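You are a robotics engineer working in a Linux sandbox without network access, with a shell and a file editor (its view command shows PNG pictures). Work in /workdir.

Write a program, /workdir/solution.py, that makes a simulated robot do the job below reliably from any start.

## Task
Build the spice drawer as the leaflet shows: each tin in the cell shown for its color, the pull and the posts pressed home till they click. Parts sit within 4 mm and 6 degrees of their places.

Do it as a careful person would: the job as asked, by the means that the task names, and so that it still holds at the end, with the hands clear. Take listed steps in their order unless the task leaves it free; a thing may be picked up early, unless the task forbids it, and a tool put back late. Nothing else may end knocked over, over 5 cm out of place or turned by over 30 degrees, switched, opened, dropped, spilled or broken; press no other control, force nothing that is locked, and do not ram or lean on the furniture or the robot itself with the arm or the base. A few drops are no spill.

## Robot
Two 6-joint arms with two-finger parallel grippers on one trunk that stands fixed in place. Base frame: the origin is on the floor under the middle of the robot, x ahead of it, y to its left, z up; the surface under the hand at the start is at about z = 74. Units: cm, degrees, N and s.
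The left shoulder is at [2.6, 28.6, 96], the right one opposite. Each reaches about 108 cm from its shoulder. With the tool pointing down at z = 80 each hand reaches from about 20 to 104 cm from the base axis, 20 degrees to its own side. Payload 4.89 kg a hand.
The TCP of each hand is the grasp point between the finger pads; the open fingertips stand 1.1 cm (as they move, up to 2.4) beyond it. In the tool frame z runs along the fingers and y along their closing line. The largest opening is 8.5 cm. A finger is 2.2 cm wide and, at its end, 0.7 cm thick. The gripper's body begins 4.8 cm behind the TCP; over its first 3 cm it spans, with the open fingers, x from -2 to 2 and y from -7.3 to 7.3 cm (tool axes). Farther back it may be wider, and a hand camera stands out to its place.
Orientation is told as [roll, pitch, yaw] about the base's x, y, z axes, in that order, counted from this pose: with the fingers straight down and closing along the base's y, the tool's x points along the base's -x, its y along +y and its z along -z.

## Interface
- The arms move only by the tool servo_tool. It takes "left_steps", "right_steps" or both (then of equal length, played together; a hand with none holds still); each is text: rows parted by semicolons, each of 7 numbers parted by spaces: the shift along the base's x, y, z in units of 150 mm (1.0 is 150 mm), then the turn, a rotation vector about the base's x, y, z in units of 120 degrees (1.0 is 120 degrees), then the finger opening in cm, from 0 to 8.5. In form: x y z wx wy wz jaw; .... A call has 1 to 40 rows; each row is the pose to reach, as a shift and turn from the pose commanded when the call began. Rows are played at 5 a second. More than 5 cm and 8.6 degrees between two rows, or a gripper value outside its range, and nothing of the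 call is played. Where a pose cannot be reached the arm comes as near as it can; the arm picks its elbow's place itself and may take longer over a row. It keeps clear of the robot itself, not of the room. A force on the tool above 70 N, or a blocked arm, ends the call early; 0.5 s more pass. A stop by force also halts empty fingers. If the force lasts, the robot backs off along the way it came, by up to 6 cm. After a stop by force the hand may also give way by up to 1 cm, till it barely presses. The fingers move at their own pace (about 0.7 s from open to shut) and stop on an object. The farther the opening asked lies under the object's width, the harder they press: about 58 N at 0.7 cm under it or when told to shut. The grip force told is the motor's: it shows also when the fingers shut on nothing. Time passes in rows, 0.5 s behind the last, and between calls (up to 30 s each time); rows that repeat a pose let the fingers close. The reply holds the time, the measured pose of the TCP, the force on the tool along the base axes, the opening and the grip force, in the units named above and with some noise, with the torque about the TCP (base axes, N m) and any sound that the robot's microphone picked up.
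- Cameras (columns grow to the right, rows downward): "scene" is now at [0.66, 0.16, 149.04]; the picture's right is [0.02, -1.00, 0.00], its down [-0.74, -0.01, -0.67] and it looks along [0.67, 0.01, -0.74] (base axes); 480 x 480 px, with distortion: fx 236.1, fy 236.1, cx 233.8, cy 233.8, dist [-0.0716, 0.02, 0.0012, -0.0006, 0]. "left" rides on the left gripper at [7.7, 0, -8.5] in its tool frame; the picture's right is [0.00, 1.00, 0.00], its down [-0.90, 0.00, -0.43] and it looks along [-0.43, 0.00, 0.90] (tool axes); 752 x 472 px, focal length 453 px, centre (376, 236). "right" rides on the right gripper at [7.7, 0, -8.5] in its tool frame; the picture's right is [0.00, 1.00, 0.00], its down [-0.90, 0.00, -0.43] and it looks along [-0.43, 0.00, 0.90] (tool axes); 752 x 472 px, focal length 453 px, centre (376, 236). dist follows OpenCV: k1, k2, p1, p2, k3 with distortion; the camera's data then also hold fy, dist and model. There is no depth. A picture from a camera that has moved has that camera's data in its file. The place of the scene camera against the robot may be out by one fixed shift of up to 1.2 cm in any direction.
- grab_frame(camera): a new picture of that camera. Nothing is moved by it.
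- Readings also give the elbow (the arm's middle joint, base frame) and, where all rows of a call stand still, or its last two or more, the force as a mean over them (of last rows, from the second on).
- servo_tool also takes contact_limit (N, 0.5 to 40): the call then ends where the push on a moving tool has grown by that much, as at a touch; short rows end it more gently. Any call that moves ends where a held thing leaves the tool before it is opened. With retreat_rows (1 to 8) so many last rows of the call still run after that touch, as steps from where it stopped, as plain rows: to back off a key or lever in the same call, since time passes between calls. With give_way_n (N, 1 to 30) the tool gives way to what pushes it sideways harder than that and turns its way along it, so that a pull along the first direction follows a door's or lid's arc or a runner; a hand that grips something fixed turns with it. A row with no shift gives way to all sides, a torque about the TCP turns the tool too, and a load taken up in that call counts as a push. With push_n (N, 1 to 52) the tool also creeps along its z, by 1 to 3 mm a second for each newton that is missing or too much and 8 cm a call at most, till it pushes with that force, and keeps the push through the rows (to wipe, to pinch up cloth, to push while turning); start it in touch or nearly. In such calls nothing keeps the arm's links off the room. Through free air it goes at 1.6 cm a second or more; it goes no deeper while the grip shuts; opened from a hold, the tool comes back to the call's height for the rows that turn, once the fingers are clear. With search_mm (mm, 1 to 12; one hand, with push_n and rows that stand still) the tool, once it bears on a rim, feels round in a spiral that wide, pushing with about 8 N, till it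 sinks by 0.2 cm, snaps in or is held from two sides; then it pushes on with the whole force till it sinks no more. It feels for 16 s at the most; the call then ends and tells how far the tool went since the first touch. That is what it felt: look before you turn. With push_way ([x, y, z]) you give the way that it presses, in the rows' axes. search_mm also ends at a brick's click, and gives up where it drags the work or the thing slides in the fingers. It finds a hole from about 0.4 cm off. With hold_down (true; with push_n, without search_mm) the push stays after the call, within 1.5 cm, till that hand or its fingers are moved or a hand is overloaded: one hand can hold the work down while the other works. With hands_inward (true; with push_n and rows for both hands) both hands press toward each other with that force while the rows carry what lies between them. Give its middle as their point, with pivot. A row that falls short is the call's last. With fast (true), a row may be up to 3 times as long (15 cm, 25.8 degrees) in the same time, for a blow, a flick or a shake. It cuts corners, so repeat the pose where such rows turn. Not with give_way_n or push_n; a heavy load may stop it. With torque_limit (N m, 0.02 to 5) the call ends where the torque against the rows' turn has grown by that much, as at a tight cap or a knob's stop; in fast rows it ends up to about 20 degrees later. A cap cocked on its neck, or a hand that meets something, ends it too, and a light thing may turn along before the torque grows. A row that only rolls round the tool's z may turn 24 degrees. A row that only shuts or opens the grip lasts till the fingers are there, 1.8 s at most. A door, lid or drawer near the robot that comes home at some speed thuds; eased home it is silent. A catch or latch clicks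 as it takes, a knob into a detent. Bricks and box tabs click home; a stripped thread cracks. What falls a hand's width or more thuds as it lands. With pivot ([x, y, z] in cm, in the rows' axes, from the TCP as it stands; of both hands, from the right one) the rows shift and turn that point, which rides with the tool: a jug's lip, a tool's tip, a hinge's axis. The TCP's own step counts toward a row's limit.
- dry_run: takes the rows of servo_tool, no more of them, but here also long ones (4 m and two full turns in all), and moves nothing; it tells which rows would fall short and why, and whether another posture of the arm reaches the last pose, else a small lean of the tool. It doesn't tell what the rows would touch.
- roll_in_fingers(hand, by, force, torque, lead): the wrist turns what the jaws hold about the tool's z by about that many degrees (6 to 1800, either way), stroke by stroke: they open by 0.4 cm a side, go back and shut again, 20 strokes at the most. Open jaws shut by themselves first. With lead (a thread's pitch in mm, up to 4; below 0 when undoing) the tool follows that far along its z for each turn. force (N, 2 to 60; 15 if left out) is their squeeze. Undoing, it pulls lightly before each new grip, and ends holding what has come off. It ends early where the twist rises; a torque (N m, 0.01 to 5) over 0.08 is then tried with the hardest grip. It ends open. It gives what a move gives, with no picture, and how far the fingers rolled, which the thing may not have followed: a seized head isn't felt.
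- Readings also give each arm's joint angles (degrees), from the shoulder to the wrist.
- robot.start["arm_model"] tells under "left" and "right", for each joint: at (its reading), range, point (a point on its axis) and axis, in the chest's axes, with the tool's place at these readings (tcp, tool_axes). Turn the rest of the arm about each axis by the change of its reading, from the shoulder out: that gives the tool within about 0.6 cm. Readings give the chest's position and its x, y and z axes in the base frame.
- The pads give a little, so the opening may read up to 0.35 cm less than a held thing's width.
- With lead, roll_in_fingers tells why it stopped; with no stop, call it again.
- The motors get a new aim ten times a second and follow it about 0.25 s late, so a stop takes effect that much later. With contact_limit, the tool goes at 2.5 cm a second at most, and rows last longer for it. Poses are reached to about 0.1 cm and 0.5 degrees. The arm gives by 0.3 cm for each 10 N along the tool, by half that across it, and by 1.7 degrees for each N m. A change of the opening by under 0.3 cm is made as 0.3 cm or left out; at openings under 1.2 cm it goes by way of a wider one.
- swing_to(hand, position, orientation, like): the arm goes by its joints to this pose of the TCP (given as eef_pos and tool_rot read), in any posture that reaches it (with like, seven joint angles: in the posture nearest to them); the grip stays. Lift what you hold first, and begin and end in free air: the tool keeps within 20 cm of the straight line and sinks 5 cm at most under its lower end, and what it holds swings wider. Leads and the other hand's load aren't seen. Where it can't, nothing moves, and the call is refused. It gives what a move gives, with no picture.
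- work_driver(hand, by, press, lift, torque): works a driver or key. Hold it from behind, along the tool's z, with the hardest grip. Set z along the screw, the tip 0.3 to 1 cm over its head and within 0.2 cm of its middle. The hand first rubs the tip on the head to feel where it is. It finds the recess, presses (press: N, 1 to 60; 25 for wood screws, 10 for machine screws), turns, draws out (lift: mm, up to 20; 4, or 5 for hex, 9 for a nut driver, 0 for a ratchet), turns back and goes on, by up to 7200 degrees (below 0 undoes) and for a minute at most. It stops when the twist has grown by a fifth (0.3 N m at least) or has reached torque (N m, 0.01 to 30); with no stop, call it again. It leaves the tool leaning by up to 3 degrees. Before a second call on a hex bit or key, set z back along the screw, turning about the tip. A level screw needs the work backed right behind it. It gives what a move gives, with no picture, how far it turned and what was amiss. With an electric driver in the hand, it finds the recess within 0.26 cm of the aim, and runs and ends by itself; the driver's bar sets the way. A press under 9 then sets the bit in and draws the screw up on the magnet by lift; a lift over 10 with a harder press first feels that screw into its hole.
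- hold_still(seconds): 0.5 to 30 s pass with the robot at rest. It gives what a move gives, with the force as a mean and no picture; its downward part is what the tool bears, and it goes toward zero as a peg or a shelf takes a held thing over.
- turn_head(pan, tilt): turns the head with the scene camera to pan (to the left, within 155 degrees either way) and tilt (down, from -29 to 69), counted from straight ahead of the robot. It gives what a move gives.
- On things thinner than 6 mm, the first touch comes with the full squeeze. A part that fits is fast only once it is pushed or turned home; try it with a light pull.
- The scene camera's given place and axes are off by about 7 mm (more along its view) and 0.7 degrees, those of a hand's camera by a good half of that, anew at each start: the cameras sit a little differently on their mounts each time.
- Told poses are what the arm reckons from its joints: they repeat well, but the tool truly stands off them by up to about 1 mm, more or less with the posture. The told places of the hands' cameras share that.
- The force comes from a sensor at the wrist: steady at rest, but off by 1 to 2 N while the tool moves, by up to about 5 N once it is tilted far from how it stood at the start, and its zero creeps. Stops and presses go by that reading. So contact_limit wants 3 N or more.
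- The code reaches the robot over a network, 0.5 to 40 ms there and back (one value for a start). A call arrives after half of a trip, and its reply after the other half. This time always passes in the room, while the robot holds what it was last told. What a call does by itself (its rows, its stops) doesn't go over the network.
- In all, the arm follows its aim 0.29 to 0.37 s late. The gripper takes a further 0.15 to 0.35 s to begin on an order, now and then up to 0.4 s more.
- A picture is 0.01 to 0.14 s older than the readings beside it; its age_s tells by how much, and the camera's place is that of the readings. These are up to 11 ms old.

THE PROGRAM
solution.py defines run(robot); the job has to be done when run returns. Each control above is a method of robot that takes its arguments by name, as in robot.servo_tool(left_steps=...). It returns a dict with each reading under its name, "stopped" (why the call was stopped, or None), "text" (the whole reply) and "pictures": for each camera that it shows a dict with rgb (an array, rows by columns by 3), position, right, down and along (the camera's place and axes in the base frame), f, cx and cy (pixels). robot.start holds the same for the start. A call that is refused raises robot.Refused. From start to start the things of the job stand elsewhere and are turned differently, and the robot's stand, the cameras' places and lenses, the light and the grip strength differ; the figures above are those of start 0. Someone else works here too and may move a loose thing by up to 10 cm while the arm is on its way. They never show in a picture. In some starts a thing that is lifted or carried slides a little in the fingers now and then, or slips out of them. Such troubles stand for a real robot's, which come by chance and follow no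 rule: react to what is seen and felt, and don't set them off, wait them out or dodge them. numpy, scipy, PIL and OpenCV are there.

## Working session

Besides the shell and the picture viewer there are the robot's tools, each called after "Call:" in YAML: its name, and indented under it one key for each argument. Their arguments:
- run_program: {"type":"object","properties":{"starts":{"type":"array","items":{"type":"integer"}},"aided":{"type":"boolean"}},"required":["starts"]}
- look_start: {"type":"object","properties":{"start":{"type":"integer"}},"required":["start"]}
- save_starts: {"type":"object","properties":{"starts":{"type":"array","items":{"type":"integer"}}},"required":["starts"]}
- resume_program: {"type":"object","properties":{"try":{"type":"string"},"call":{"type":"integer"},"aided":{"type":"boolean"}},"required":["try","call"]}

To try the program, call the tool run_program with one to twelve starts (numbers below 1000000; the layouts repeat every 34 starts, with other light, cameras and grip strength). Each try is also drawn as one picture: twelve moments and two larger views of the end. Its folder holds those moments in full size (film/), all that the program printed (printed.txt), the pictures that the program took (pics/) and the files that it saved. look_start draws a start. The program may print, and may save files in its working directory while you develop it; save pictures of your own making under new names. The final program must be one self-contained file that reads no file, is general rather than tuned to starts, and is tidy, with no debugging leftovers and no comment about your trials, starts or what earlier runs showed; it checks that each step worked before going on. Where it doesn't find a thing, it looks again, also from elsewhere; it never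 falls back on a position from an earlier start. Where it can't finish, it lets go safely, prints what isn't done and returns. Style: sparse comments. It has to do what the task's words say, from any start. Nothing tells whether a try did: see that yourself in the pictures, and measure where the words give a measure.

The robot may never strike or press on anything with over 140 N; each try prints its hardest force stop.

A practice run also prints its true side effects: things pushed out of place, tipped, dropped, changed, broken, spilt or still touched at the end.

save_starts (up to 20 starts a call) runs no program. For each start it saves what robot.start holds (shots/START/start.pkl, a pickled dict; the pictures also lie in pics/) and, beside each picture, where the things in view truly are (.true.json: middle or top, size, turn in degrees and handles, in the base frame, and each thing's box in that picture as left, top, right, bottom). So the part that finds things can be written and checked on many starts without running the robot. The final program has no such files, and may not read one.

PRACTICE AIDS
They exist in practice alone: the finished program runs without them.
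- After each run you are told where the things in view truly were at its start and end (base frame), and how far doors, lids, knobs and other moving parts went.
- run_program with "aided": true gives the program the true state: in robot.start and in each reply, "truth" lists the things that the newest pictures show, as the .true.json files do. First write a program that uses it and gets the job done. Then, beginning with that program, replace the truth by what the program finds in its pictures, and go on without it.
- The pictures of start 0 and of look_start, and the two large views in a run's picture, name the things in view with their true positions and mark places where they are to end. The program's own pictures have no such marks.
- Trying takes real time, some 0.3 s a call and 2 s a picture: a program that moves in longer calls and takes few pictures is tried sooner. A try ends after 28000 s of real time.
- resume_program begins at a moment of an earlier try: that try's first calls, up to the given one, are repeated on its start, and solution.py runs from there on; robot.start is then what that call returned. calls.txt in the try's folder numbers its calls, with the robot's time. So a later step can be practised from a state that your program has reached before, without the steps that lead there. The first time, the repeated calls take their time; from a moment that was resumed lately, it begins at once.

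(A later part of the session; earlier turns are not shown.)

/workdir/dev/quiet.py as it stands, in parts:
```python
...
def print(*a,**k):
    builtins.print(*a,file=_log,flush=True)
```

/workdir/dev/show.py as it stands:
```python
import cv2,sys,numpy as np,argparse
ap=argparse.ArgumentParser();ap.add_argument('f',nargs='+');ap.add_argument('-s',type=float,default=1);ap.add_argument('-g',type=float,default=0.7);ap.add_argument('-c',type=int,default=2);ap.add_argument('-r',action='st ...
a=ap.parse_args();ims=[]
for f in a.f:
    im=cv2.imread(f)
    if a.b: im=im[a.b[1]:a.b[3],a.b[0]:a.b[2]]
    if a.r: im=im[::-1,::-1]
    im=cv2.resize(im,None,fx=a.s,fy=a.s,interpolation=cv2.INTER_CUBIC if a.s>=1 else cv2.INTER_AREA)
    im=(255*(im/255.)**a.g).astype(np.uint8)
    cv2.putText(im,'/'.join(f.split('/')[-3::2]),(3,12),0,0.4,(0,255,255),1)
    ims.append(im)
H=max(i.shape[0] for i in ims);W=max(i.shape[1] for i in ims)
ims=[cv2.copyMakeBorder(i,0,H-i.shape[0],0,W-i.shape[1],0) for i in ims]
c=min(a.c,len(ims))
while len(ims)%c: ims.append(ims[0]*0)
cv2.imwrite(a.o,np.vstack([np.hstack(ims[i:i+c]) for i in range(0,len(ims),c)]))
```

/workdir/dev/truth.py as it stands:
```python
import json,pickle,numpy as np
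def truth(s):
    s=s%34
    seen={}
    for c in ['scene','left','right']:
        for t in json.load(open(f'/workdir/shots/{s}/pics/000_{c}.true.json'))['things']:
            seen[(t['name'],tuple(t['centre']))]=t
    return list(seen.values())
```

Call:
run_program:
  starts: [0,1,2,3,11,19,21,23,24,25,31,33]
  aided: true

```text
start 0: the program ran to its end; ended at 51 s after 36 calls; force stops 0; side effects: none; picture: runs/010_start0/film.png
truly, at the start (base frame, cm): spice drawer box middle [69.7, 3.2, 77.1], turned -85.0 degrees; long divider middle [90.4, 10.7, 77.3], turned -105.0 degrees; long divider middle [93.9, 9.8, 77.3], turned -105.0 degrees; short divider middle [72.2, 42.8, 77.3], turned -10.0 degrees; short divider middle [71.6, 39.1, 77.3], turned -10.0 degrees; short divider middle [71.0, 35.3, 77.3], turned -10.0 degrees; slotted drawer front middle [69.1, 24.8, 80.6], turned -95.0 degrees; paprika tin middle [71.0, -28.6, 77.9], turned 178.0 degrees; basil tin middle [93.1, -10.8, 77.9], turned 94.0 degrees; curry tin middle [60.6, -23.6, 77.9], turned 10.0 degrees; salt tin middle [72.9, -19.9, 77.9], turned 60.0 degrees; gallery rail middle [79.6, -39.4, 76.1], turned -18.0 degrees; gallery rail middle [78.3, -43.4, 76.1], turned -18.0 degrees; edge pull middle [91.7, 31.4, 74.9], turned 173.0 degrees; rail post middle [84.2, -18.5, 78.1], turned -93.0 degrees; rail post middle [83.9, -22.7, 78.1], turned -93.0 degrees
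truly, at the end (base frame, cm): spice drawer box middle [69.7, 3.2, 77.1], turned -85.0 degrees; long divider middle [90.4, 10.7, 77.3], turned -105.0 degrees; long divider middle [93.9, 9.8, 77.3], turned -105.0 degrees; short divider middle [72.2, 42.8, 77.3], turned -10.0 degrees; short divider middle [71.6, 39.1, 77.3], turned -10.0 degrees; short divider middle [71.0, 35.3, 77.3], turned -10.0 degrees; slotted drawer front middle [69.1, 24.8, 80.6], turned -95.0 degrees; paprika tin middle [71.0, -28.6, 77.9], turned 178.0 degrees; basil tin middle [93.1, -10.8, 77.9], turned 94.0 degrees; curry tin middle [60.6, -23.6, 77.9], turned 10.0 degrees; salt tin middle [72.9, -19.9, 77.9], turned 60.0 degrees; gallery rail middle [79.6, -39.4, 76.1], turned -18.0 degrees; gallery rail middle [78.3, -43.4, 76.1], turned -18.0 degrees; edge pull middle [91.7, 31.4, 74.9], turned 173.0 degrees; rail post middle [84.2, -18.5, 78.1], turned -93.0 degrees; rail post middle [83.9, -22.7, 78.1], turned -93.0 degrees

start 1: the program ran to its end; ended at 50 s after 36 calls; force stops 0; side effects: none; picture: runs/010_start1/film.png
truly, at the start (base frame, cm): spice drawer box middle [68.6, 4.3, 77.1], turned 82.0 degrees; long divider middle [86.9, 2.0, 77.3], turned -96.0 degrees; long divider middle [90.4, 1.6, 77.3], turned -96.0 degrees; short divider middle [77.9, 42.9, 77.3], turned -26.0 degrees; short divider middle [76.2, 39.5, 77.3], turned -26.0 degrees; short divider middle [74.6, 36.1, 77.3], turned -26.0 degrees; slotted drawer front middle [71.7, 26.4, 80.6], turned -92.0 degrees; paprika tin middle [60.7, -28.5, 77.9], turned 178.0 degrees; basil tin middle [94.4, -28.2, 77.9], turned 8.0 degrees; curry tin middle [62.1, -18.6, 77.9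], turned -36.0 degrees; salt tin middle [72.2, -27.2, 77.9], turned -84.0 degrees; gallery rail middle [80.5, -40.0, 76.1], turned 18.0 degrees; gallery rail middle [81.8, -44.0, 76.1], turned 18.0 degrees; edge pull middle [93.0, 45.5, 74.9], turned -30.0 degrees; rail post middle [81.2, -18.6, 78.1], turned -81.0 degrees; rail post middle [81.9, -22.7, 78.1], turned -81.0 degrees
truly, at the end (base frame, cm): spice drawer box middle [68.6, 4.3, 77.1], turned 82.0 degrees; long divider middle [86.9, 2.0, 77.3], turned -96.0 degrees; long divider middle [90.4, 1.6, 77.3], turned -96.0 degrees; short divider middle [77.9, 42.9, 77.3], turned -26.0 degrees; short divider middle [76.2, 39.5, 77.3], turned -26.0 degrees; short divider middle [74.6, 36.1, 77.3], turned -26.0 degrees; slotted drawer front middle [71.7, 26.4, 80.6], turned -92.0 degrees; paprika tin middle [60.7, -28.5, 77.9], turned 178.0 degrees; basil tin middle [94.4, -28.2, 77.9], turned 8.0 degrees; curry tin middle [62.1, -18.6, 77.9], turned -36.0 degrees; salt tin middle [72.2, -27.2, 77.9], turned -84.0 degrees; gallery rail middle [80.5, -40.0, 76.1], turned 18.0 degrees; gallery rail middle [81.8, -44.0, 76.1], turned 18.0 degrees; edge pull middle [93.0, 45.5, 74.9], turned -30.0 degrees; rail post middle [81.2, -18.6, 78.1], turned -81.0 degrees; rail post middle [81.9, -22.7, 78.1], turned -81.0 degrees

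start 2: the program ran to its end; ended at 54 s after 36 calls; force stops 0; side effects: none; picture: runs/010_start2/film.png
truly, at the start (base frame, cm): spice drawer box middle [72.9, 4.7, 77.1], turned -95.0 degrees; long divider middle [90.6, 1.2, 77.3], turned -86.0 degrees; long divider middle [94.2, 1.4, 77.3], turned -86.0 degrees; short divider middle [72.9, 40.5, 77.3], turned -5.0 degrees; short divider middle [72.6, 36.8, 77.3], turned -5.0 degrees; short divider middle [72.3, 33.0, 77.3], turned -5.0 degrees; slotted drawer front middle [75.4, 25.2, 80.6], turned -88.0 degrees; paprika tin middle [65.9, -19.2, 77.9], turned 6.0 degrees; basil tin middle [97.4, -23.6, 77.9], turned -37.0 degrees; curry tin middle [80.0, -49.3, 77.9], turned 58.0 degrees; salt tin middle [74.9, -18.2, 77.9], turned 113.0 degrees; gallery rail middle [70.8, -31.3, 76.1], turned -15.0 degrees; gallery rail middle [69.7, -35.4, 76.1], turned -15.0 degrees; edge pull middle [93.7, 44.9, 74.9], turned 9.0 degrees; rail post middle [87.0, -21.6, 78.1], turned -89.0 degrees; rail post middle [87.1, -25.8, 78.1], turned -89.0 degrees
truly, at the end (base frame, cm): spice drawer box middle [72.9, 4.7, 77.1], turned -95.0 degrees; long divider middle [90.6, 1.2, 77.3], turned -86.0 degrees; long divider middle [94.2, 1.4, 77.3], turned -86.0 degrees; short divider middle [72.9, 40.5, 77.3], turned -5.0 degrees; short divider middle [72.6, 36.8, 77.3], turned -5.0 degrees; short divider middle [72.3, 33.0, 77.3], turned -5.0 degrees; slotted drawer front middle [75.4, 25.2, 80.6], turned -88.0 degrees; paprika tin middle [65.9, -19.2, 77.9], turned 6.0 degrees; basil tin middle [97.4, -23.6, 77.9], turned -37.0 degrees; curry tin middle [80.0, -49.3, 77.9], turned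 58.0 degrees; salt tin middle [74.9, -18.2, 77.9], turned 113.0 degrees; gallery rail middle [70.8, -31.3, 76.1], turned -15.0 degrees; gallery rail middle [69.7, -35.4, 76.1], turned -15.0 degrees; edge pull middle [93.7, 44.9, 74.9], turned 9.0 degrees; rail post middle [87.0, -21.6, 78.1], turned -89.0 degrees; rail post middle [87.1, -25.8, 78.1], turned -89.0 degrees

start 3: the program ran to its end; ended at 51 s after 36 calls; force stops 0; side effects: none; picture: runs/010_start3/film.png
truly, at the start (base frame, cm): spice drawer box middle [70.4, 0.9, 77.1], turned -92.0 degrees; long divider middle [89.5, -5.1, 77.3], turned -86.0 degrees; long divider middle [93.1, -4.9, 77.3], turned -86.0 degrees; short divider middle [69.0, 42.1, 77.3], turned 20.0 degrees; short divider middle [70.3, 38.5, 77.3], turned 20.0 degrees; short divider middle [71.7, 35.0, 77.3], turned 20.0 degrees; slotted drawer front middle [71.5, 22.3, 80.6], turned -82.0 degrees; paprika tin middle [95.5, -32.8, 77.9], turned 144.0 degrees; basil tin middle [71.1, -20.2, 77.9], turned -100.0 degrees; curry tin middle [84.7, -45.7, 77.9], turned -22.0 degrees; salt tin middle [69.6, -30.7, 77.9], turned -72.0 degrees; gallery rail middle [67.0, -38.5, 76.1], turned -2.0 degrees; gallery rail middle [66.8, -42.7, 76.1], turned -2.0 degrees; edge pull middle [93.0, 25.5, 74.9], turned -176.0 degrees; rail post middle [82.5, -19.9, 78.1], turned -99.0 degrees; rail post middle [81.8, -24.1, 78.1], turned -99.0 degrees
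truly, at the end (base frame, cm): spice drawer box middle [70.4, 0.9, 77.1], turned -92.0 degrees; long divider middle [89.5, -5.1, 77.3], turned -86.0 degrees; long divider middle [93.1, -4.9, 77.3], turned -86.0 degrees; short divider middle [70.3, 38.5, 77.3], turned 20.0 degrees; short divider middle [71.7, 35.0, 77.3], turned 20.0 degrees; slotted drawer front middle [71.5, 22.3, 80.6], turned -82.0 degrees; paprika tin middle [95.5, -32.8, 77.9], turned 144.0 degrees; basil tin middle [71.1, -20.2, 77.9], turned -100.0 degrees; curry tin middle [84.7, -45.7, 77.9], turned -22.0 degrees; salt tin middle [69.6, -30.7, 77.9], turned -72.0 degrees; gallery rail middle [67.0, -38.5, 76.1], turned -2.0 degrees; gallery rail middle [66.8, -42.7, 76.1], turned -2.0 degrees; edge pull middle [93.0, 25.5, 74.9], turned -176.0 degrees; rail post middle [82.5, -19.9, 78.1], turned -99.0 degrees; rail post middle [81.8, -24.1, 78.1], turned -99.0 degrees; rail post middle [81.2, -28.2, 78.1], turned -99.0 degrees

start 11: the program ran to its end; ended at 51 s after 36 calls; force stops 0; side effects: none; picture: runs/010_start11/film.png
truly, at the start (base frame, cm): spice drawer box middle [69.6, 4.9, 77.1], turned -89.0 degrees; long divider middle [89.5, -1.1, 77.3], turned -77.0 degrees; long divider middle [93.0, -0.3, 77.3], turned -77.0 degrees; short divider middle [75.4, 43.7, 77.3], turned -37.0 degrees; short divider middle [73.1, 40.7, 77.3], turned -37.0 degrees; short divider middle [70.8, 37.6, 77.3], turned -37.0 degrees; slotted drawer front middle [72.2, 25.4, 80.6], turned -92.0 degrees; paprika tin middle [60.3, -21.2, 77.9], turned -124.0 degrees; basil tin middle [71.8, -19.7, 77.9], turned 158.0 degrees; curry tin middle [78.4, -51.7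, 77.9], turned 91.0 degrees; salt tin middle [92.9, -28.3, 77.9], turned -100.0 degrees; gallery rail middle [62.8, -34.1, 76.1], turned 27.0 degrees; gallery rail middle [64.7, -37.9, 76.1], turned 27.0 degrees; edge pull middle [108.8, 34.2, 74.9], turned -157.0 degrees; rail post middle [83.8, -18.4, 78.1], turned -88.0 degrees; rail post middle [83.9, -22.6, 78.1], turned -88.0 degrees
truly, at the end (base frame, cm): spice drawer box middle [69.6, 4.9, 77.1], turned -89.0 degrees; long divider middle [89.5, -1.1, 77.3], turned -77.0 degrees; long divider middle [93.0, -0.3, 77.3], turned -77.0 degrees; short divider middle [75.4, 43.7, 77.3], turned -37.0 degrees; short divider middle [73.1, 40.7, 77.3], turned -37.0 degrees; short divider middle [70.8, 37.6, 77.3], turned -37.0 degrees; slotted drawer front middle [72.2, 25.4, 80.6], turned -92.0 degrees; paprika tin middle [60.3, -21.2, 77.9], turned -124.0 degrees; basil tin middle [71.8, -19.7, 77.9], turned 158.0 degrees; curry tin middle [78.4, -51.7, 77.9], turned 91.0 degrees; salt tin middle [92.9, -28.3, 77.9], turned -100.0 degrees; gallery rail middle [62.8, -34.1, 76.1], turned 27.0 degrees; gallery rail middle [64.7, -37.9, 76.1], turned 27.0 degrees; edge pull middle [108.8, 34.2, 74.9], turned -157.0 degrees; rail post middle [83.8, -18.4, 78.1], turned -88.0 degrees; rail post middle [83.9, -22.6, 78.1], turned -88.0 degrees

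start 19: the program ran to its end; ended at 60 s after 36 calls; force stops 0; side effects: none; picture: runs/010_start19/film.png
truly, at the start (base frame, cm): spice drawer box middle [53.3, -42.9, 77.1], turned -136.0 degrees; long divider middle [66.8, -54.3, 77.3], turned -142.0 degrees; long divider middle [69.0, -57.1, 77.3], turned -142.0 degrees; short divider middle [85.5, -15.8, 77.3], turned -16.0 degrees; short divider middle [84.5, -19.4, 77.3], turned -16.0 degrees; short divider middle [83.4, -23.1, 77.3], turned -16.0 degrees; slotted drawer front middle [70.5, -27.3, 80.6], turned -125.0 degrees; paprika tin middle [26.5, -60.8, 77.9], turned -165.0 degrees; basil tin middle [23.5, -85.3, 77.9], turned 95.0 degrees; curry tin middle [35.3, -55.9, 77.9], turned -131.0 degrees; salt tin middle [57.1, -82.3, 77.9], turned -145.0 degrees; gallery rail middle [33.2, -78.3, 76.1], turned -44.0 degrees; gallery rail middle [30.3, -81.3, 76.1], turned -44.0 degrees; edge pull middle [97.2, -39.3, 74.9], turned 167.0 degrees; rail post middle [47.0, -63.8, 78.1], turned -115.0 degrees; rail post middle [45.2, -67.6, 78.1], turned -115.0 degrees
truly, at the end (base frame, cm): spice drawer box middle [53.3, -42.9, 77.1], turned -136.0 degrees; long divider middle [66.8, -54.3, 77.3], turned -142.0 degrees; long divider middle [69.0, -57.1, 77.3], turned -142.0 degrees; short divider middle [85.5, -15.8, 77.3], turned -16.0 degrees; short divider middle [84.5, -19.4, 77.3], turned -16.0 degrees; short divider middle [83.4, -23.1, 77.3], turned -16.0 degrees; slotted drawer front middle [70.5, -27.3, 80.6], turned -125.0 degrees; paprika tin middle [26.5, -60.8, 77.9], turned -165.0 degrees; basil tin middle [23.5, -85.3, 77.9], turned 95.0 degrees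; curry tin middle [35.3, -55.9, 77.9], turned -131.0 degrees; salt tin middle [57.1, -82.3, 77.9], turned -145.0 degrees; gallery rail middle [33.2, -78.3, 76.1], turned -44.0 degrees; gallery rail middle [30.3, -81.3, 76.1], turned -44.0 degrees; rail post middle [47.0, -63.8, 78.1], turned -115.0 degrees; rail post middle [45.2, -67.6, 78.1], turned -115.0 degrees; rail post middle [43.4, -71.4, 78.1], turned -115.0 degrees

start 21: the program ran to its end; ended at 50 s after 36 calls; force stops 0; side effects: none; picture: runs/010_start21/film.png
truly, at the start (base frame, cm): spice drawer box middle [68.4, 3.0, 77.1], turned 3.0 degrees; long divider middle [90.5, 4.3, 77.3], turned -82.0 degrees; long divider middle [94.1, 4.8, 77.3], turned -82.0 degrees; short divider middle [77.8, 38.1, 77.3], turned 2.0 degrees; short divider middle [77.9, 34.3, 77.3], turned 2.0 degrees; short divider middle [78.0, 30.5, 77.3], turned 2.0 degrees; slotted drawer front middle [70.3, 21.1, 80.6], turned -97.0 degrees; paprika tin middle [67.8, -16.8, 77.9], turned 169.0 degrees; basil tin middle [89.0, -32.8, 77.9], turned -131.0 degrees; curry tin middle [63.9, -25.7, 77.9], turned -43.0 degrees; salt tin middle [58.3, -16.4, 77.9], turned -100.0 degrees; gallery rail middle [73.4, -46.9, 76.1], turned 24.0 degrees; gallery rail middle [75.1, -50.7, 76.1], turned 24.0 degrees; edge pull middle [94.5, 27.7, 74.9], turned 2.0 degrees; rail post middle [75.9, -19.2, 78.1], turned -82.0 degrees; rail post middle [76.4, -23.4, 78.1], turned -82.0 degrees
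truly, at the end (base frame, cm): spice drawer box middle [68.4, 3.0, 77.1], turned 3.0 degrees; long divider middle [90.5, 4.3, 77.3], turned -82.0 degrees; long divider middle [94.1, 4.8, 77.3], turned -82.0 degrees; short divider middle [77.8, 38.1, 77.3], turned 2.0 degrees; short divider middle [77.9, 34.3, 77.3], turned 2.0 degrees; short divider middle [78.0, 30.5, 77.3], turned 2.0 degrees; slotted drawer front middle [70.3, 21.1, 80.6], turned -97.0 degrees; paprika tin middle [67.8, -16.8, 77.9], turned 169.0 degrees; basil tin middle [89.0, -32.8, 77.9], turned -131.0 degrees; curry tin middle [63.9, -25.7, 77.9], turned -43.0 degrees; salt tin middle [58.3, -16.4, 77.9], turned -100.0 degrees; gallery rail middle [73.4, -46.9, 76.1], turned 24.0 degrees; gallery rail middle [75.1, -50.7, 76.1], turned 24.0 degrees; edge pull middle [94.5, 27.7, 74.9], turned 2.0 degrees; rail post middle [75.9, -19.2, 78.1], turned -82.0 degrees; rail post middle [76.4, -23.4, 78.1], turned -82.0 degrees

start 23: the program ran to its end; ended at 58 s after 36 calls; force stops 0; side effects: none; picture: runs/010_start23/film.png
truly, at the start (base frame, cm): spice drawer box middle [76.1, 5.5, 77.1], turned -92.0 degrees; long divider middle [94.1, 4.8, 77.3], turned -96.0 degrees; long divider middle [97.7, 4.4, 77.3], turned -96.0 degrees; short divider middle [74.7, 45.0, 77.3], turned -14.0 degrees; short divider middle [73.8, 41.3, 77.3], turned -14.0 degrees; short divider middle [72.9, 37.6, 77.3], turned -14.0 degrees; slotted drawer front middle [77.4, 26.2, 80.6], turned -85.0 degrees; paprika tin middle [73.2, -31.7, 77.9], turned -62.0 degrees; basil tin middle [80.4, -22.2, 77.9], turned -96.0 degrees; curry tin middle [70.0, -22.5, 77.9], turned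 15.0 degrees; salt tin middle [101.1, -24.1, 77.9], turned 96.0 degrees; gallery rail middle [87.3, -39.1, 76.1], turned 3.0 degrees; gallery rail middle [87.5, -43.3, 76.1], turned 3.0 degrees; edge pull middle [106.1, 39.1, 74.9], turned 121.0 degrees; rail post middle [90.7, -18.4, 78.1], turned -96.0 degrees; rail post middle [90.3, -22.6, 78.1], turned -96.0 degrees
truly, at the end (base frame, cm): spice drawer box middle [76.1, 5.5, 77.1], turned -92.0 degrees; long divider middle [94.1, 4.8, 77.3], turned -96.0 degrees; long divider middle [97.7, 4.4, 77.3], turned -96.0 degrees; short divider middle [72.9, 37.6, 77.3], turned -14.0 degrees; slotted drawer front middle [77.4, 26.2, 80.6], turned -85.0 degrees; paprika tin middle [73.2, -31.7, 77.9], turned -62.0 degrees; basil tin middle [80.4, -22.2, 77.9], turned -96.0 degrees; curry tin middle [70.0, -22.5, 77.9], turned 15.0 degrees; salt tin middle [101.1, -24.1, 77.9], turned 96.0 degrees; gallery rail middle [87.3, -39.1, 76.1], turned 3.0 degrees; gallery rail middle [87.5, -43.3, 76.1], turned 3.0 degrees; edge pull middle [106.1, 39.1, 74.9], turned 121.0 degrees; rail post middle [90.7, -18.4, 78.1], turned -96.0 degrees; rail post middle [90.3, -22.6, 78.1], turned -96.0 degrees; rail post middle [89.9, -26.8, 78.1], turned -96.0 degrees; rail post middle [89.5, -31.0, 78.1], turned -96.0 degrees

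start 24: the program ran to its end; ended at 52 s after 36 calls; force stops 0; side effects: none; picture: runs/010_start24/film.png
truly, at the start (base frame, cm): spice drawer box middle [68.8, -1.8, 77.1], turned 2.0 degrees; long divider middle [88.5, 6.6, 77.3], turned -94.0 degrees; long divider middle [92.1, 6.3, 77.3], turned -94.0 degrees; short divider middle [68.8, 42.8, 77.3], turned 5.0 degrees; short divider middle [69.1, 39.0, 77.3], turned 5.0 degrees; short divider middle [69.5, 35.2, 77.3], turned 5.0 degrees; slotted drawer front middle [80.2, 26.8, 80.6], turned -87.0 degrees; paprika tin middle [56.8, -36.6, 77.9], turned -134.0 degrees; basil tin middle [73.4, -20.4, 77.9], turned -99.0 degrees; curry tin middle [63.8, -20.2, 77.9], turned -87.0 degrees; salt tin middle [67.5, -28.8, 77.9], turned 111.0 degrees; gallery rail middle [81.0, -40.4, 76.1], turned 18.0 degrees; gallery rail middle [82.3, -44.4, 76.1], turned 18.0 degrees; edge pull middle [88.4, 37.3, 74.9], turned 142.0 degrees; rail post middle [81.1, -18.4, 78.1], turned -73.0 degrees; rail post middle [82.4, -22.4, 78.1], turned -73.0 degrees
truly, at the end (base frame, cm): spice drawer box middle [68.8, -1.8, 77.1], turned 2.0 degrees; long divider middle [88.5, 6.6, 77.3], turned -94.0 degrees; long divider middle [92.1, 6.3, 77.3], turned -94.0 degrees; short divider middle [69.5, 35.2, 77.3], turned 5.0 degrees; slotted drawer front middle [80.2, 26.8, 80.6], turned -87.0 degrees; paprika tin middle [56.8, -36.6, 77.9], turned -134.0 degrees; basil tin middle [73.4, -20.4, 77.9], turned -99.0 degrees; curry tin middle [63.8, -20.2, 77.9], turned -87.0 degrees; salt tin middle [67.5, -28.8, 77.9], turned 111.0 degrees; gallery rail middle [81.0, -40.4, 76.1], turned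 18.0 degrees; gallery rail middle [82.3, -44.4, 76.1], turned 18.0 degrees; edge pull middle [88.4, 37.3, 74.9], turned 142.0 degrees; rail post middle [81.1, -18.4, 78.1], turned -73.0 degrees; rail post middle [82.4, -22.4, 78.1], turned -73.0 degrees; rail post middle [83.6, -26.4, 78.1], turned -73.0 degrees; rail post middle [84.9, -30.4, 78.1], turned -73.0 degrees

start 25: the program ran to its end; ended at 51 s after 36 calls; force stops 0; side effects: none; picture: runs/010_start25/film.png
truly, at the start (base frame, cm): spice drawer box middle [69.9, 6.4, 77.1], turned -90.0 degrees; long divider middle [90.6, -3.1, 77.3], turned -88.0 degrees; long divider middle [94.2, -3.0, 77.3], turned -88.0 degrees; short divider middle [73.7, 44.1, 77.3], turned -7.0 degrees; short divider middle [73.2, 40.4, 77.3], turned -7.0 degrees; short divider middle [72.8, 36.6, 77.3], turned -7.0 degrees; slotted drawer front middle [72.3, 25.9, 80.6], turned -88.0 degrees; paprika tin middle [64.0, -28.8, 77.9], turned 79.0 degrees; basil tin middle [82.8, -50.0, 77.9], turned -71.0 degrees; curry tin middle [65.8, -19.0, 77.9], turned 83.0 degrees; salt tin middle [90.1, -35.5, 77.9], turned -148.0 degrees; gallery rail middle [69.6, -37.3, 76.1], turned -6.0 degrees; gallery rail middle [69.2, -41.4, 76.1], turned -6.0 degrees; edge pull middle [90.8, 29.6, 74.9], turned -162.0 degrees; rail post middle [81.4, -16.8, 78.1], turned -100.0 degrees; rail post middle [80.6, -21.0, 78.1], turned -100.0 degrees
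truly, at the end (base frame, cm): spice drawer box middle [69.9, 6.4, 77.1], turned -90.0 degrees; long divider middle [90.6, -3.1, 77.3], turned -88.0 degrees; long divider middle [94.2, -3.0, 77.3], turned -88.0 degrees; short divider middle [73.7, 44.1, 77.3], turned -7.0 degrees; short divider middle [73.2, 40.4, 77.3], turned -7.0 degrees; short divider middle [72.8, 36.6, 77.3], turned -7.0 degrees; slotted drawer front middle [72.3, 25.9, 80.6], turned -88.0 degrees; paprika tin middle [64.0, -28.8, 77.9], turned 79.0 degrees; basil tin middle [82.8, -50.0, 77.9], turned -71.0 degrees; curry tin middle [65.8, -19.0, 77.9], turned 83.0 degrees; salt tin middle [90.1, -35.5, 77.9], turned -148.0 degrees; gallery rail middle [69.6, -37.3, 76.1], turned -6.0 degrees; gallery rail middle [69.2, -41.4, 76.1], turned -6.0 degrees; edge pull middle [90.8, 29.6, 74.9], turned -162.0 degrees; rail post middle [81.4, -16.8, 78.1], turned -100.0 degrees; rail post middle [80.6, -21.0, 78.1], turned -100.0 degrees

start 31: the program ran to its end; ended at 59 s after 36 calls; force stops 0; side effects: none; picture: runs/010_start31/film.png
truly, at the start (base frame, cm): spice drawer box middle [75.7, 5.3, 77.1], turned -85.0 degrees; long divider middle [95.2, 0.9, 77.3], turned -93.0 degrees; long divider middle [98.8, 0.8, 77.3], turned -93.0 degrees; short divider middle [78.3, 45.7, 77.3], turned 5.0 degrees; short divider middle [78.7, 41.9, 77.3], turned 5.0 degrees; short divider middle [79.0, 38.1, 77.3], turned 5.0 degrees; slotted drawer front middle [77.6, 27.0, 80.6], turned -91.0 degrees; paprika tin middle [70.7, -17.1, 77.9], turned -97.0 degrees; basil tin middle [69.2, -25.6, 77.9], turned -119.0 degrees; curry tin middle [94.1, -26.9, 77.9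], turned -73.0 degrees; salt tin middle [74.8, -47.6, 77.9], turned 80.0 degrees; gallery rail middle [77.9, -35.9, 76.1], turned 1.0 degrees; gallery rail middle [78.0, -40.1, 76.1], turned 1.0 degrees; edge pull middle [95.8, 33.3, 74.9], turned 157.0 degrees; rail post middle [83.8, -14.8, 78.1], turned -89.0 degrees; rail post middle [83.9, -19.0, 78.1], turned -89.0 degrees
truly, at the end (base frame, cm): spice drawer box middle [75.7, 5.3, 77.1], turned -85.0 degrees; long divider middle [95.2, 0.9, 77.3], turned -93.0 degrees; long divider middle [98.8, 0.8, 77.3], turned -93.0 degrees; short divider middle [78.7, 41.9, 77.3], turned 5.0 degrees; short divider middle [79.0, 38.1, 77.3], turned 5.0 degrees; slotted drawer front middle [77.6, 27.0, 80.6], turned -91.0 degrees; paprika tin middle [70.7, -17.1, 77.9], turned -97.0 degrees; basil tin middle [69.2, -25.6, 77.9], turned -119.0 degrees; curry tin middle [94.1, -26.9, 77.9], turned -73.0 degrees; salt tin middle [74.8, -47.6, 77.9], turned 80.0 degrees; gallery rail middle [77.9, -35.9, 76.1], turned 1.0 degrees; gallery rail middle [78.0, -40.1, 76.1], turned 1.0 degrees; edge pull middle [95.8, 33.3, 74.9], turned 157.0 degrees; rail post middle [83.8, -14.8, 78.1], turned -89.0 degrees; rail post middle [83.9, -19.0, 78.1], turned -89.0 degrees; rail post middle [84.0, -23.2, 78.1], turned -89.0 degrees

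start 33: the program ran to its end; ended at 60 s after 36 calls; force stops 0; side effects: none; picture: runs/010_start33/film.png
truly, at the start (base frame, cm): spice drawer box middle [75.8, -5.2, 77.1], turned 86.0 degrees; long divider middle [93.6, -2.4, 77.3], turned -83.0 degrees; long divider middle [97.2, -1.9, 77.3], turned -83.0 degrees; short divider middle [81.0, 30.8, 77.3], turned -2.0 degrees; short divider middle [80.8, 27.0, 77.3], turned -2.0 degrees; short divider middle [80.7, 23.2, 77.3], turned -2.0 degrees; slotted drawer front middle [81.1, 15.5, 80.6], turned -90.0 degrees; paprika tin middle [70.0, -35.8, 77.9], turned -128.0 degrees; basil tin middle [79.8, -35.3, 77.9], turned -145.0 degrees; curry tin middle [97.8, -39.5, 77.9], turned -105.0 degrees; salt tin middle [70.9, -60.0, 77.9], turned -127.0 degrees; gallery rail middle [86.3, -46.5, 76.1], turned 3.0 degrees; gallery rail middle [86.6, -50.7, 76.1], turned 3.0 degrees; edge pull middle [97.7, 29.7, 74.9], turned 148.0 degrees; rail post middle [96.7, -19.9, 78.1], turned -108.0 degrees; rail post middle [95.4, -23.9, 78.1], turned -108.0 degrees
truly, at the end (base frame, cm): spice drawer box middle [75.8, -5.2, 77.1], turned 86.0 degrees; long divider middle [93.6, -2.4, 77.3], turned -83.0 degrees; long divider middle [97.2, -1.9, 77.3], turned -83.0 degrees; short divider middle [80.8, 27.0, 77.3], turned -2.0 degrees; short divider middle [80.7, 23.2, 77.3], turned -2.0 degrees; slotted drawer front middle [81.1, 15.5, 80.6], turned -90.0 degrees; paprika tin middle [70.0, -35.8, 77.9], turned -128.0 degrees; basil tin middle [79.8, -35.3, 77.9], turned -145.0 degrees; curry tin middle [97.8, -39.5, 77.9], turned -105.0 degrees; salt tin middle [70.9, -60.0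, 77.9], turned -127.0 degrees; gallery rail middle [86.3, -46.5, 76.1], turned 3.0 degrees; gallery rail middle [86.6, -50.7, 76.1], turned 3.0 degrees; edge pull middle [97.7, 29.7, 74.9], turned 148.0 degrees; rail post middle [96.7, -19.9, 78.1], turned -108.0 degrees; rail post middle [95.4, -23.9, 78.1], turned -108.0 degrees; rail post middle [94.1, -27.8, 78.1], turned -108.0 degrees
```

```bash
cd /workdir; ls runs; grep -c True runs/0[12]*/log.txt; grep -h "False\|stopped" runs/0[12]*/log.txt | cut -c1-200
```

```text
003_start8
004_start8
005_start8
006_start8
007_start8
008_start8
009_start8
010_start0
010_start1
010_start11
010_start19
010_start2
010_start21
010_start23
010_start24
010_start25
010_start3
010_start31
010_start33
runs/010_start0/log.txt:19
runs/010_start1/log.txt:19
runs/010_start11/log.txt:19
runs/010_start19/log.txt:19
runs/010_start2/log.txt:19
runs/010_start21/log.txt:19
runs/010_start23/log.txt:19
runs/010_start24/log.txt:19
runs/010_start25/log.txt:19
runs/010_start3/log.txt:19
runs/010_start31/log.txt:19
runs/010_start33/log.txt:19
```

```bash
cd /workdir; cat > dev/data.py <<'EOF'
import json,glob,pickle,cv2,numpy as np,sys,os
sys.path.insert(0,'/workdir/dev')
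from truth import truth
def pic(f):
    j=json.load(open(f[:-4]+'.json'));j['rgb']=cv2.imread(f)[...,::-1].copy();j['file']=f;return j
def files(d):
    fs=[f for f in sorted(glob.glob(d+'/pics/*.png')) if not os.path.basename(f).startswith('000')]
    L=json.load(open(d+'/log.json'));return list(zip(L['log'],fs)),np.array(L['table'])
EOF
python3 dev/show.py -r -s 0.5 -c 4 $(python3 -c "
import sys;sys.path.insert(0,'dev')
from data import *
for d in sorted(glob.glob('runs/010_*')): print([f for t,f in files(d)[0] if t=='leaflet'][0])")
```

```text
(no output)
```

View /workdir/tmp/v.png

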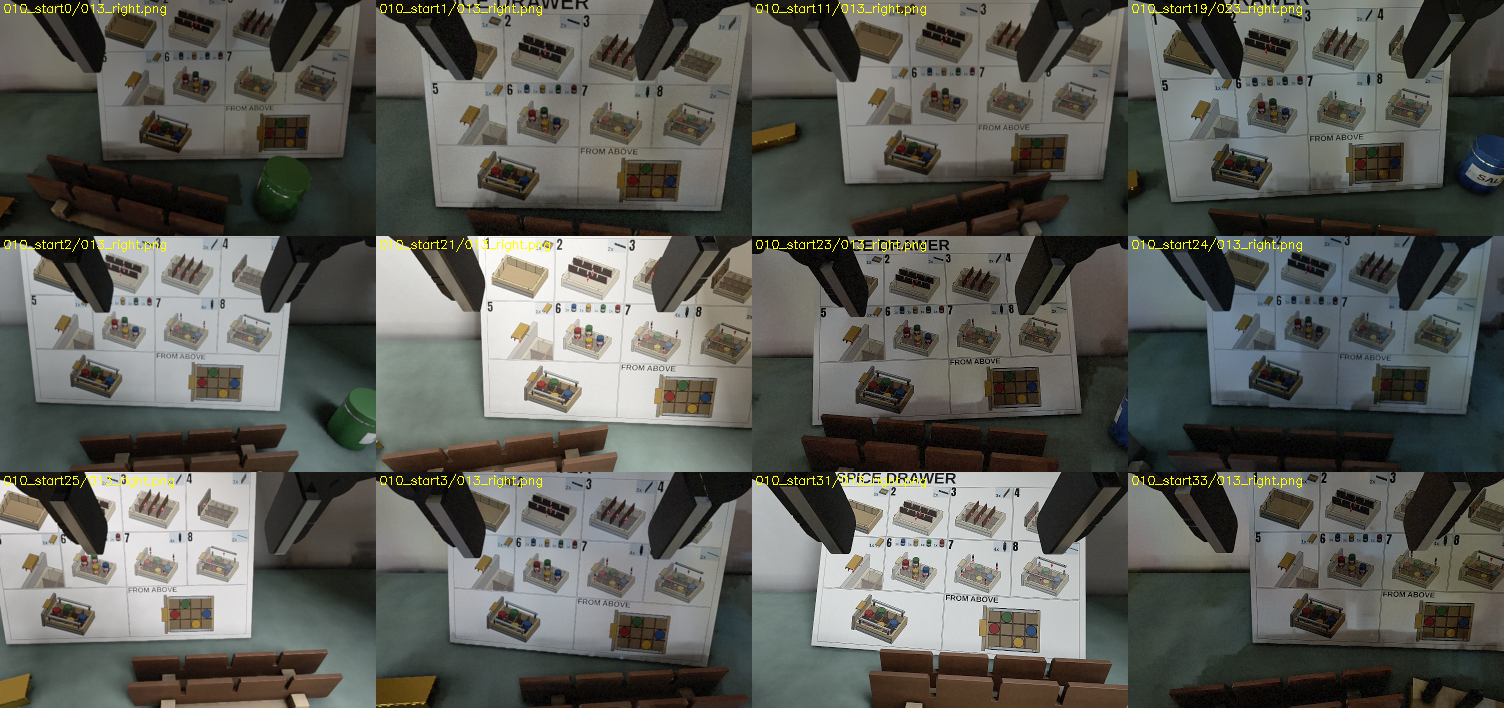

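```bash
cd /workdir; python3 dev/show.py -r -s 0.55 -c 4 $(python3 -c "
import sys;sys.path.insert(0,'dev')
from data import *
print(*[f for t,f in files('runs/010_start23')[0] if t!='leaflet'])")
```

```text
(no output)
```

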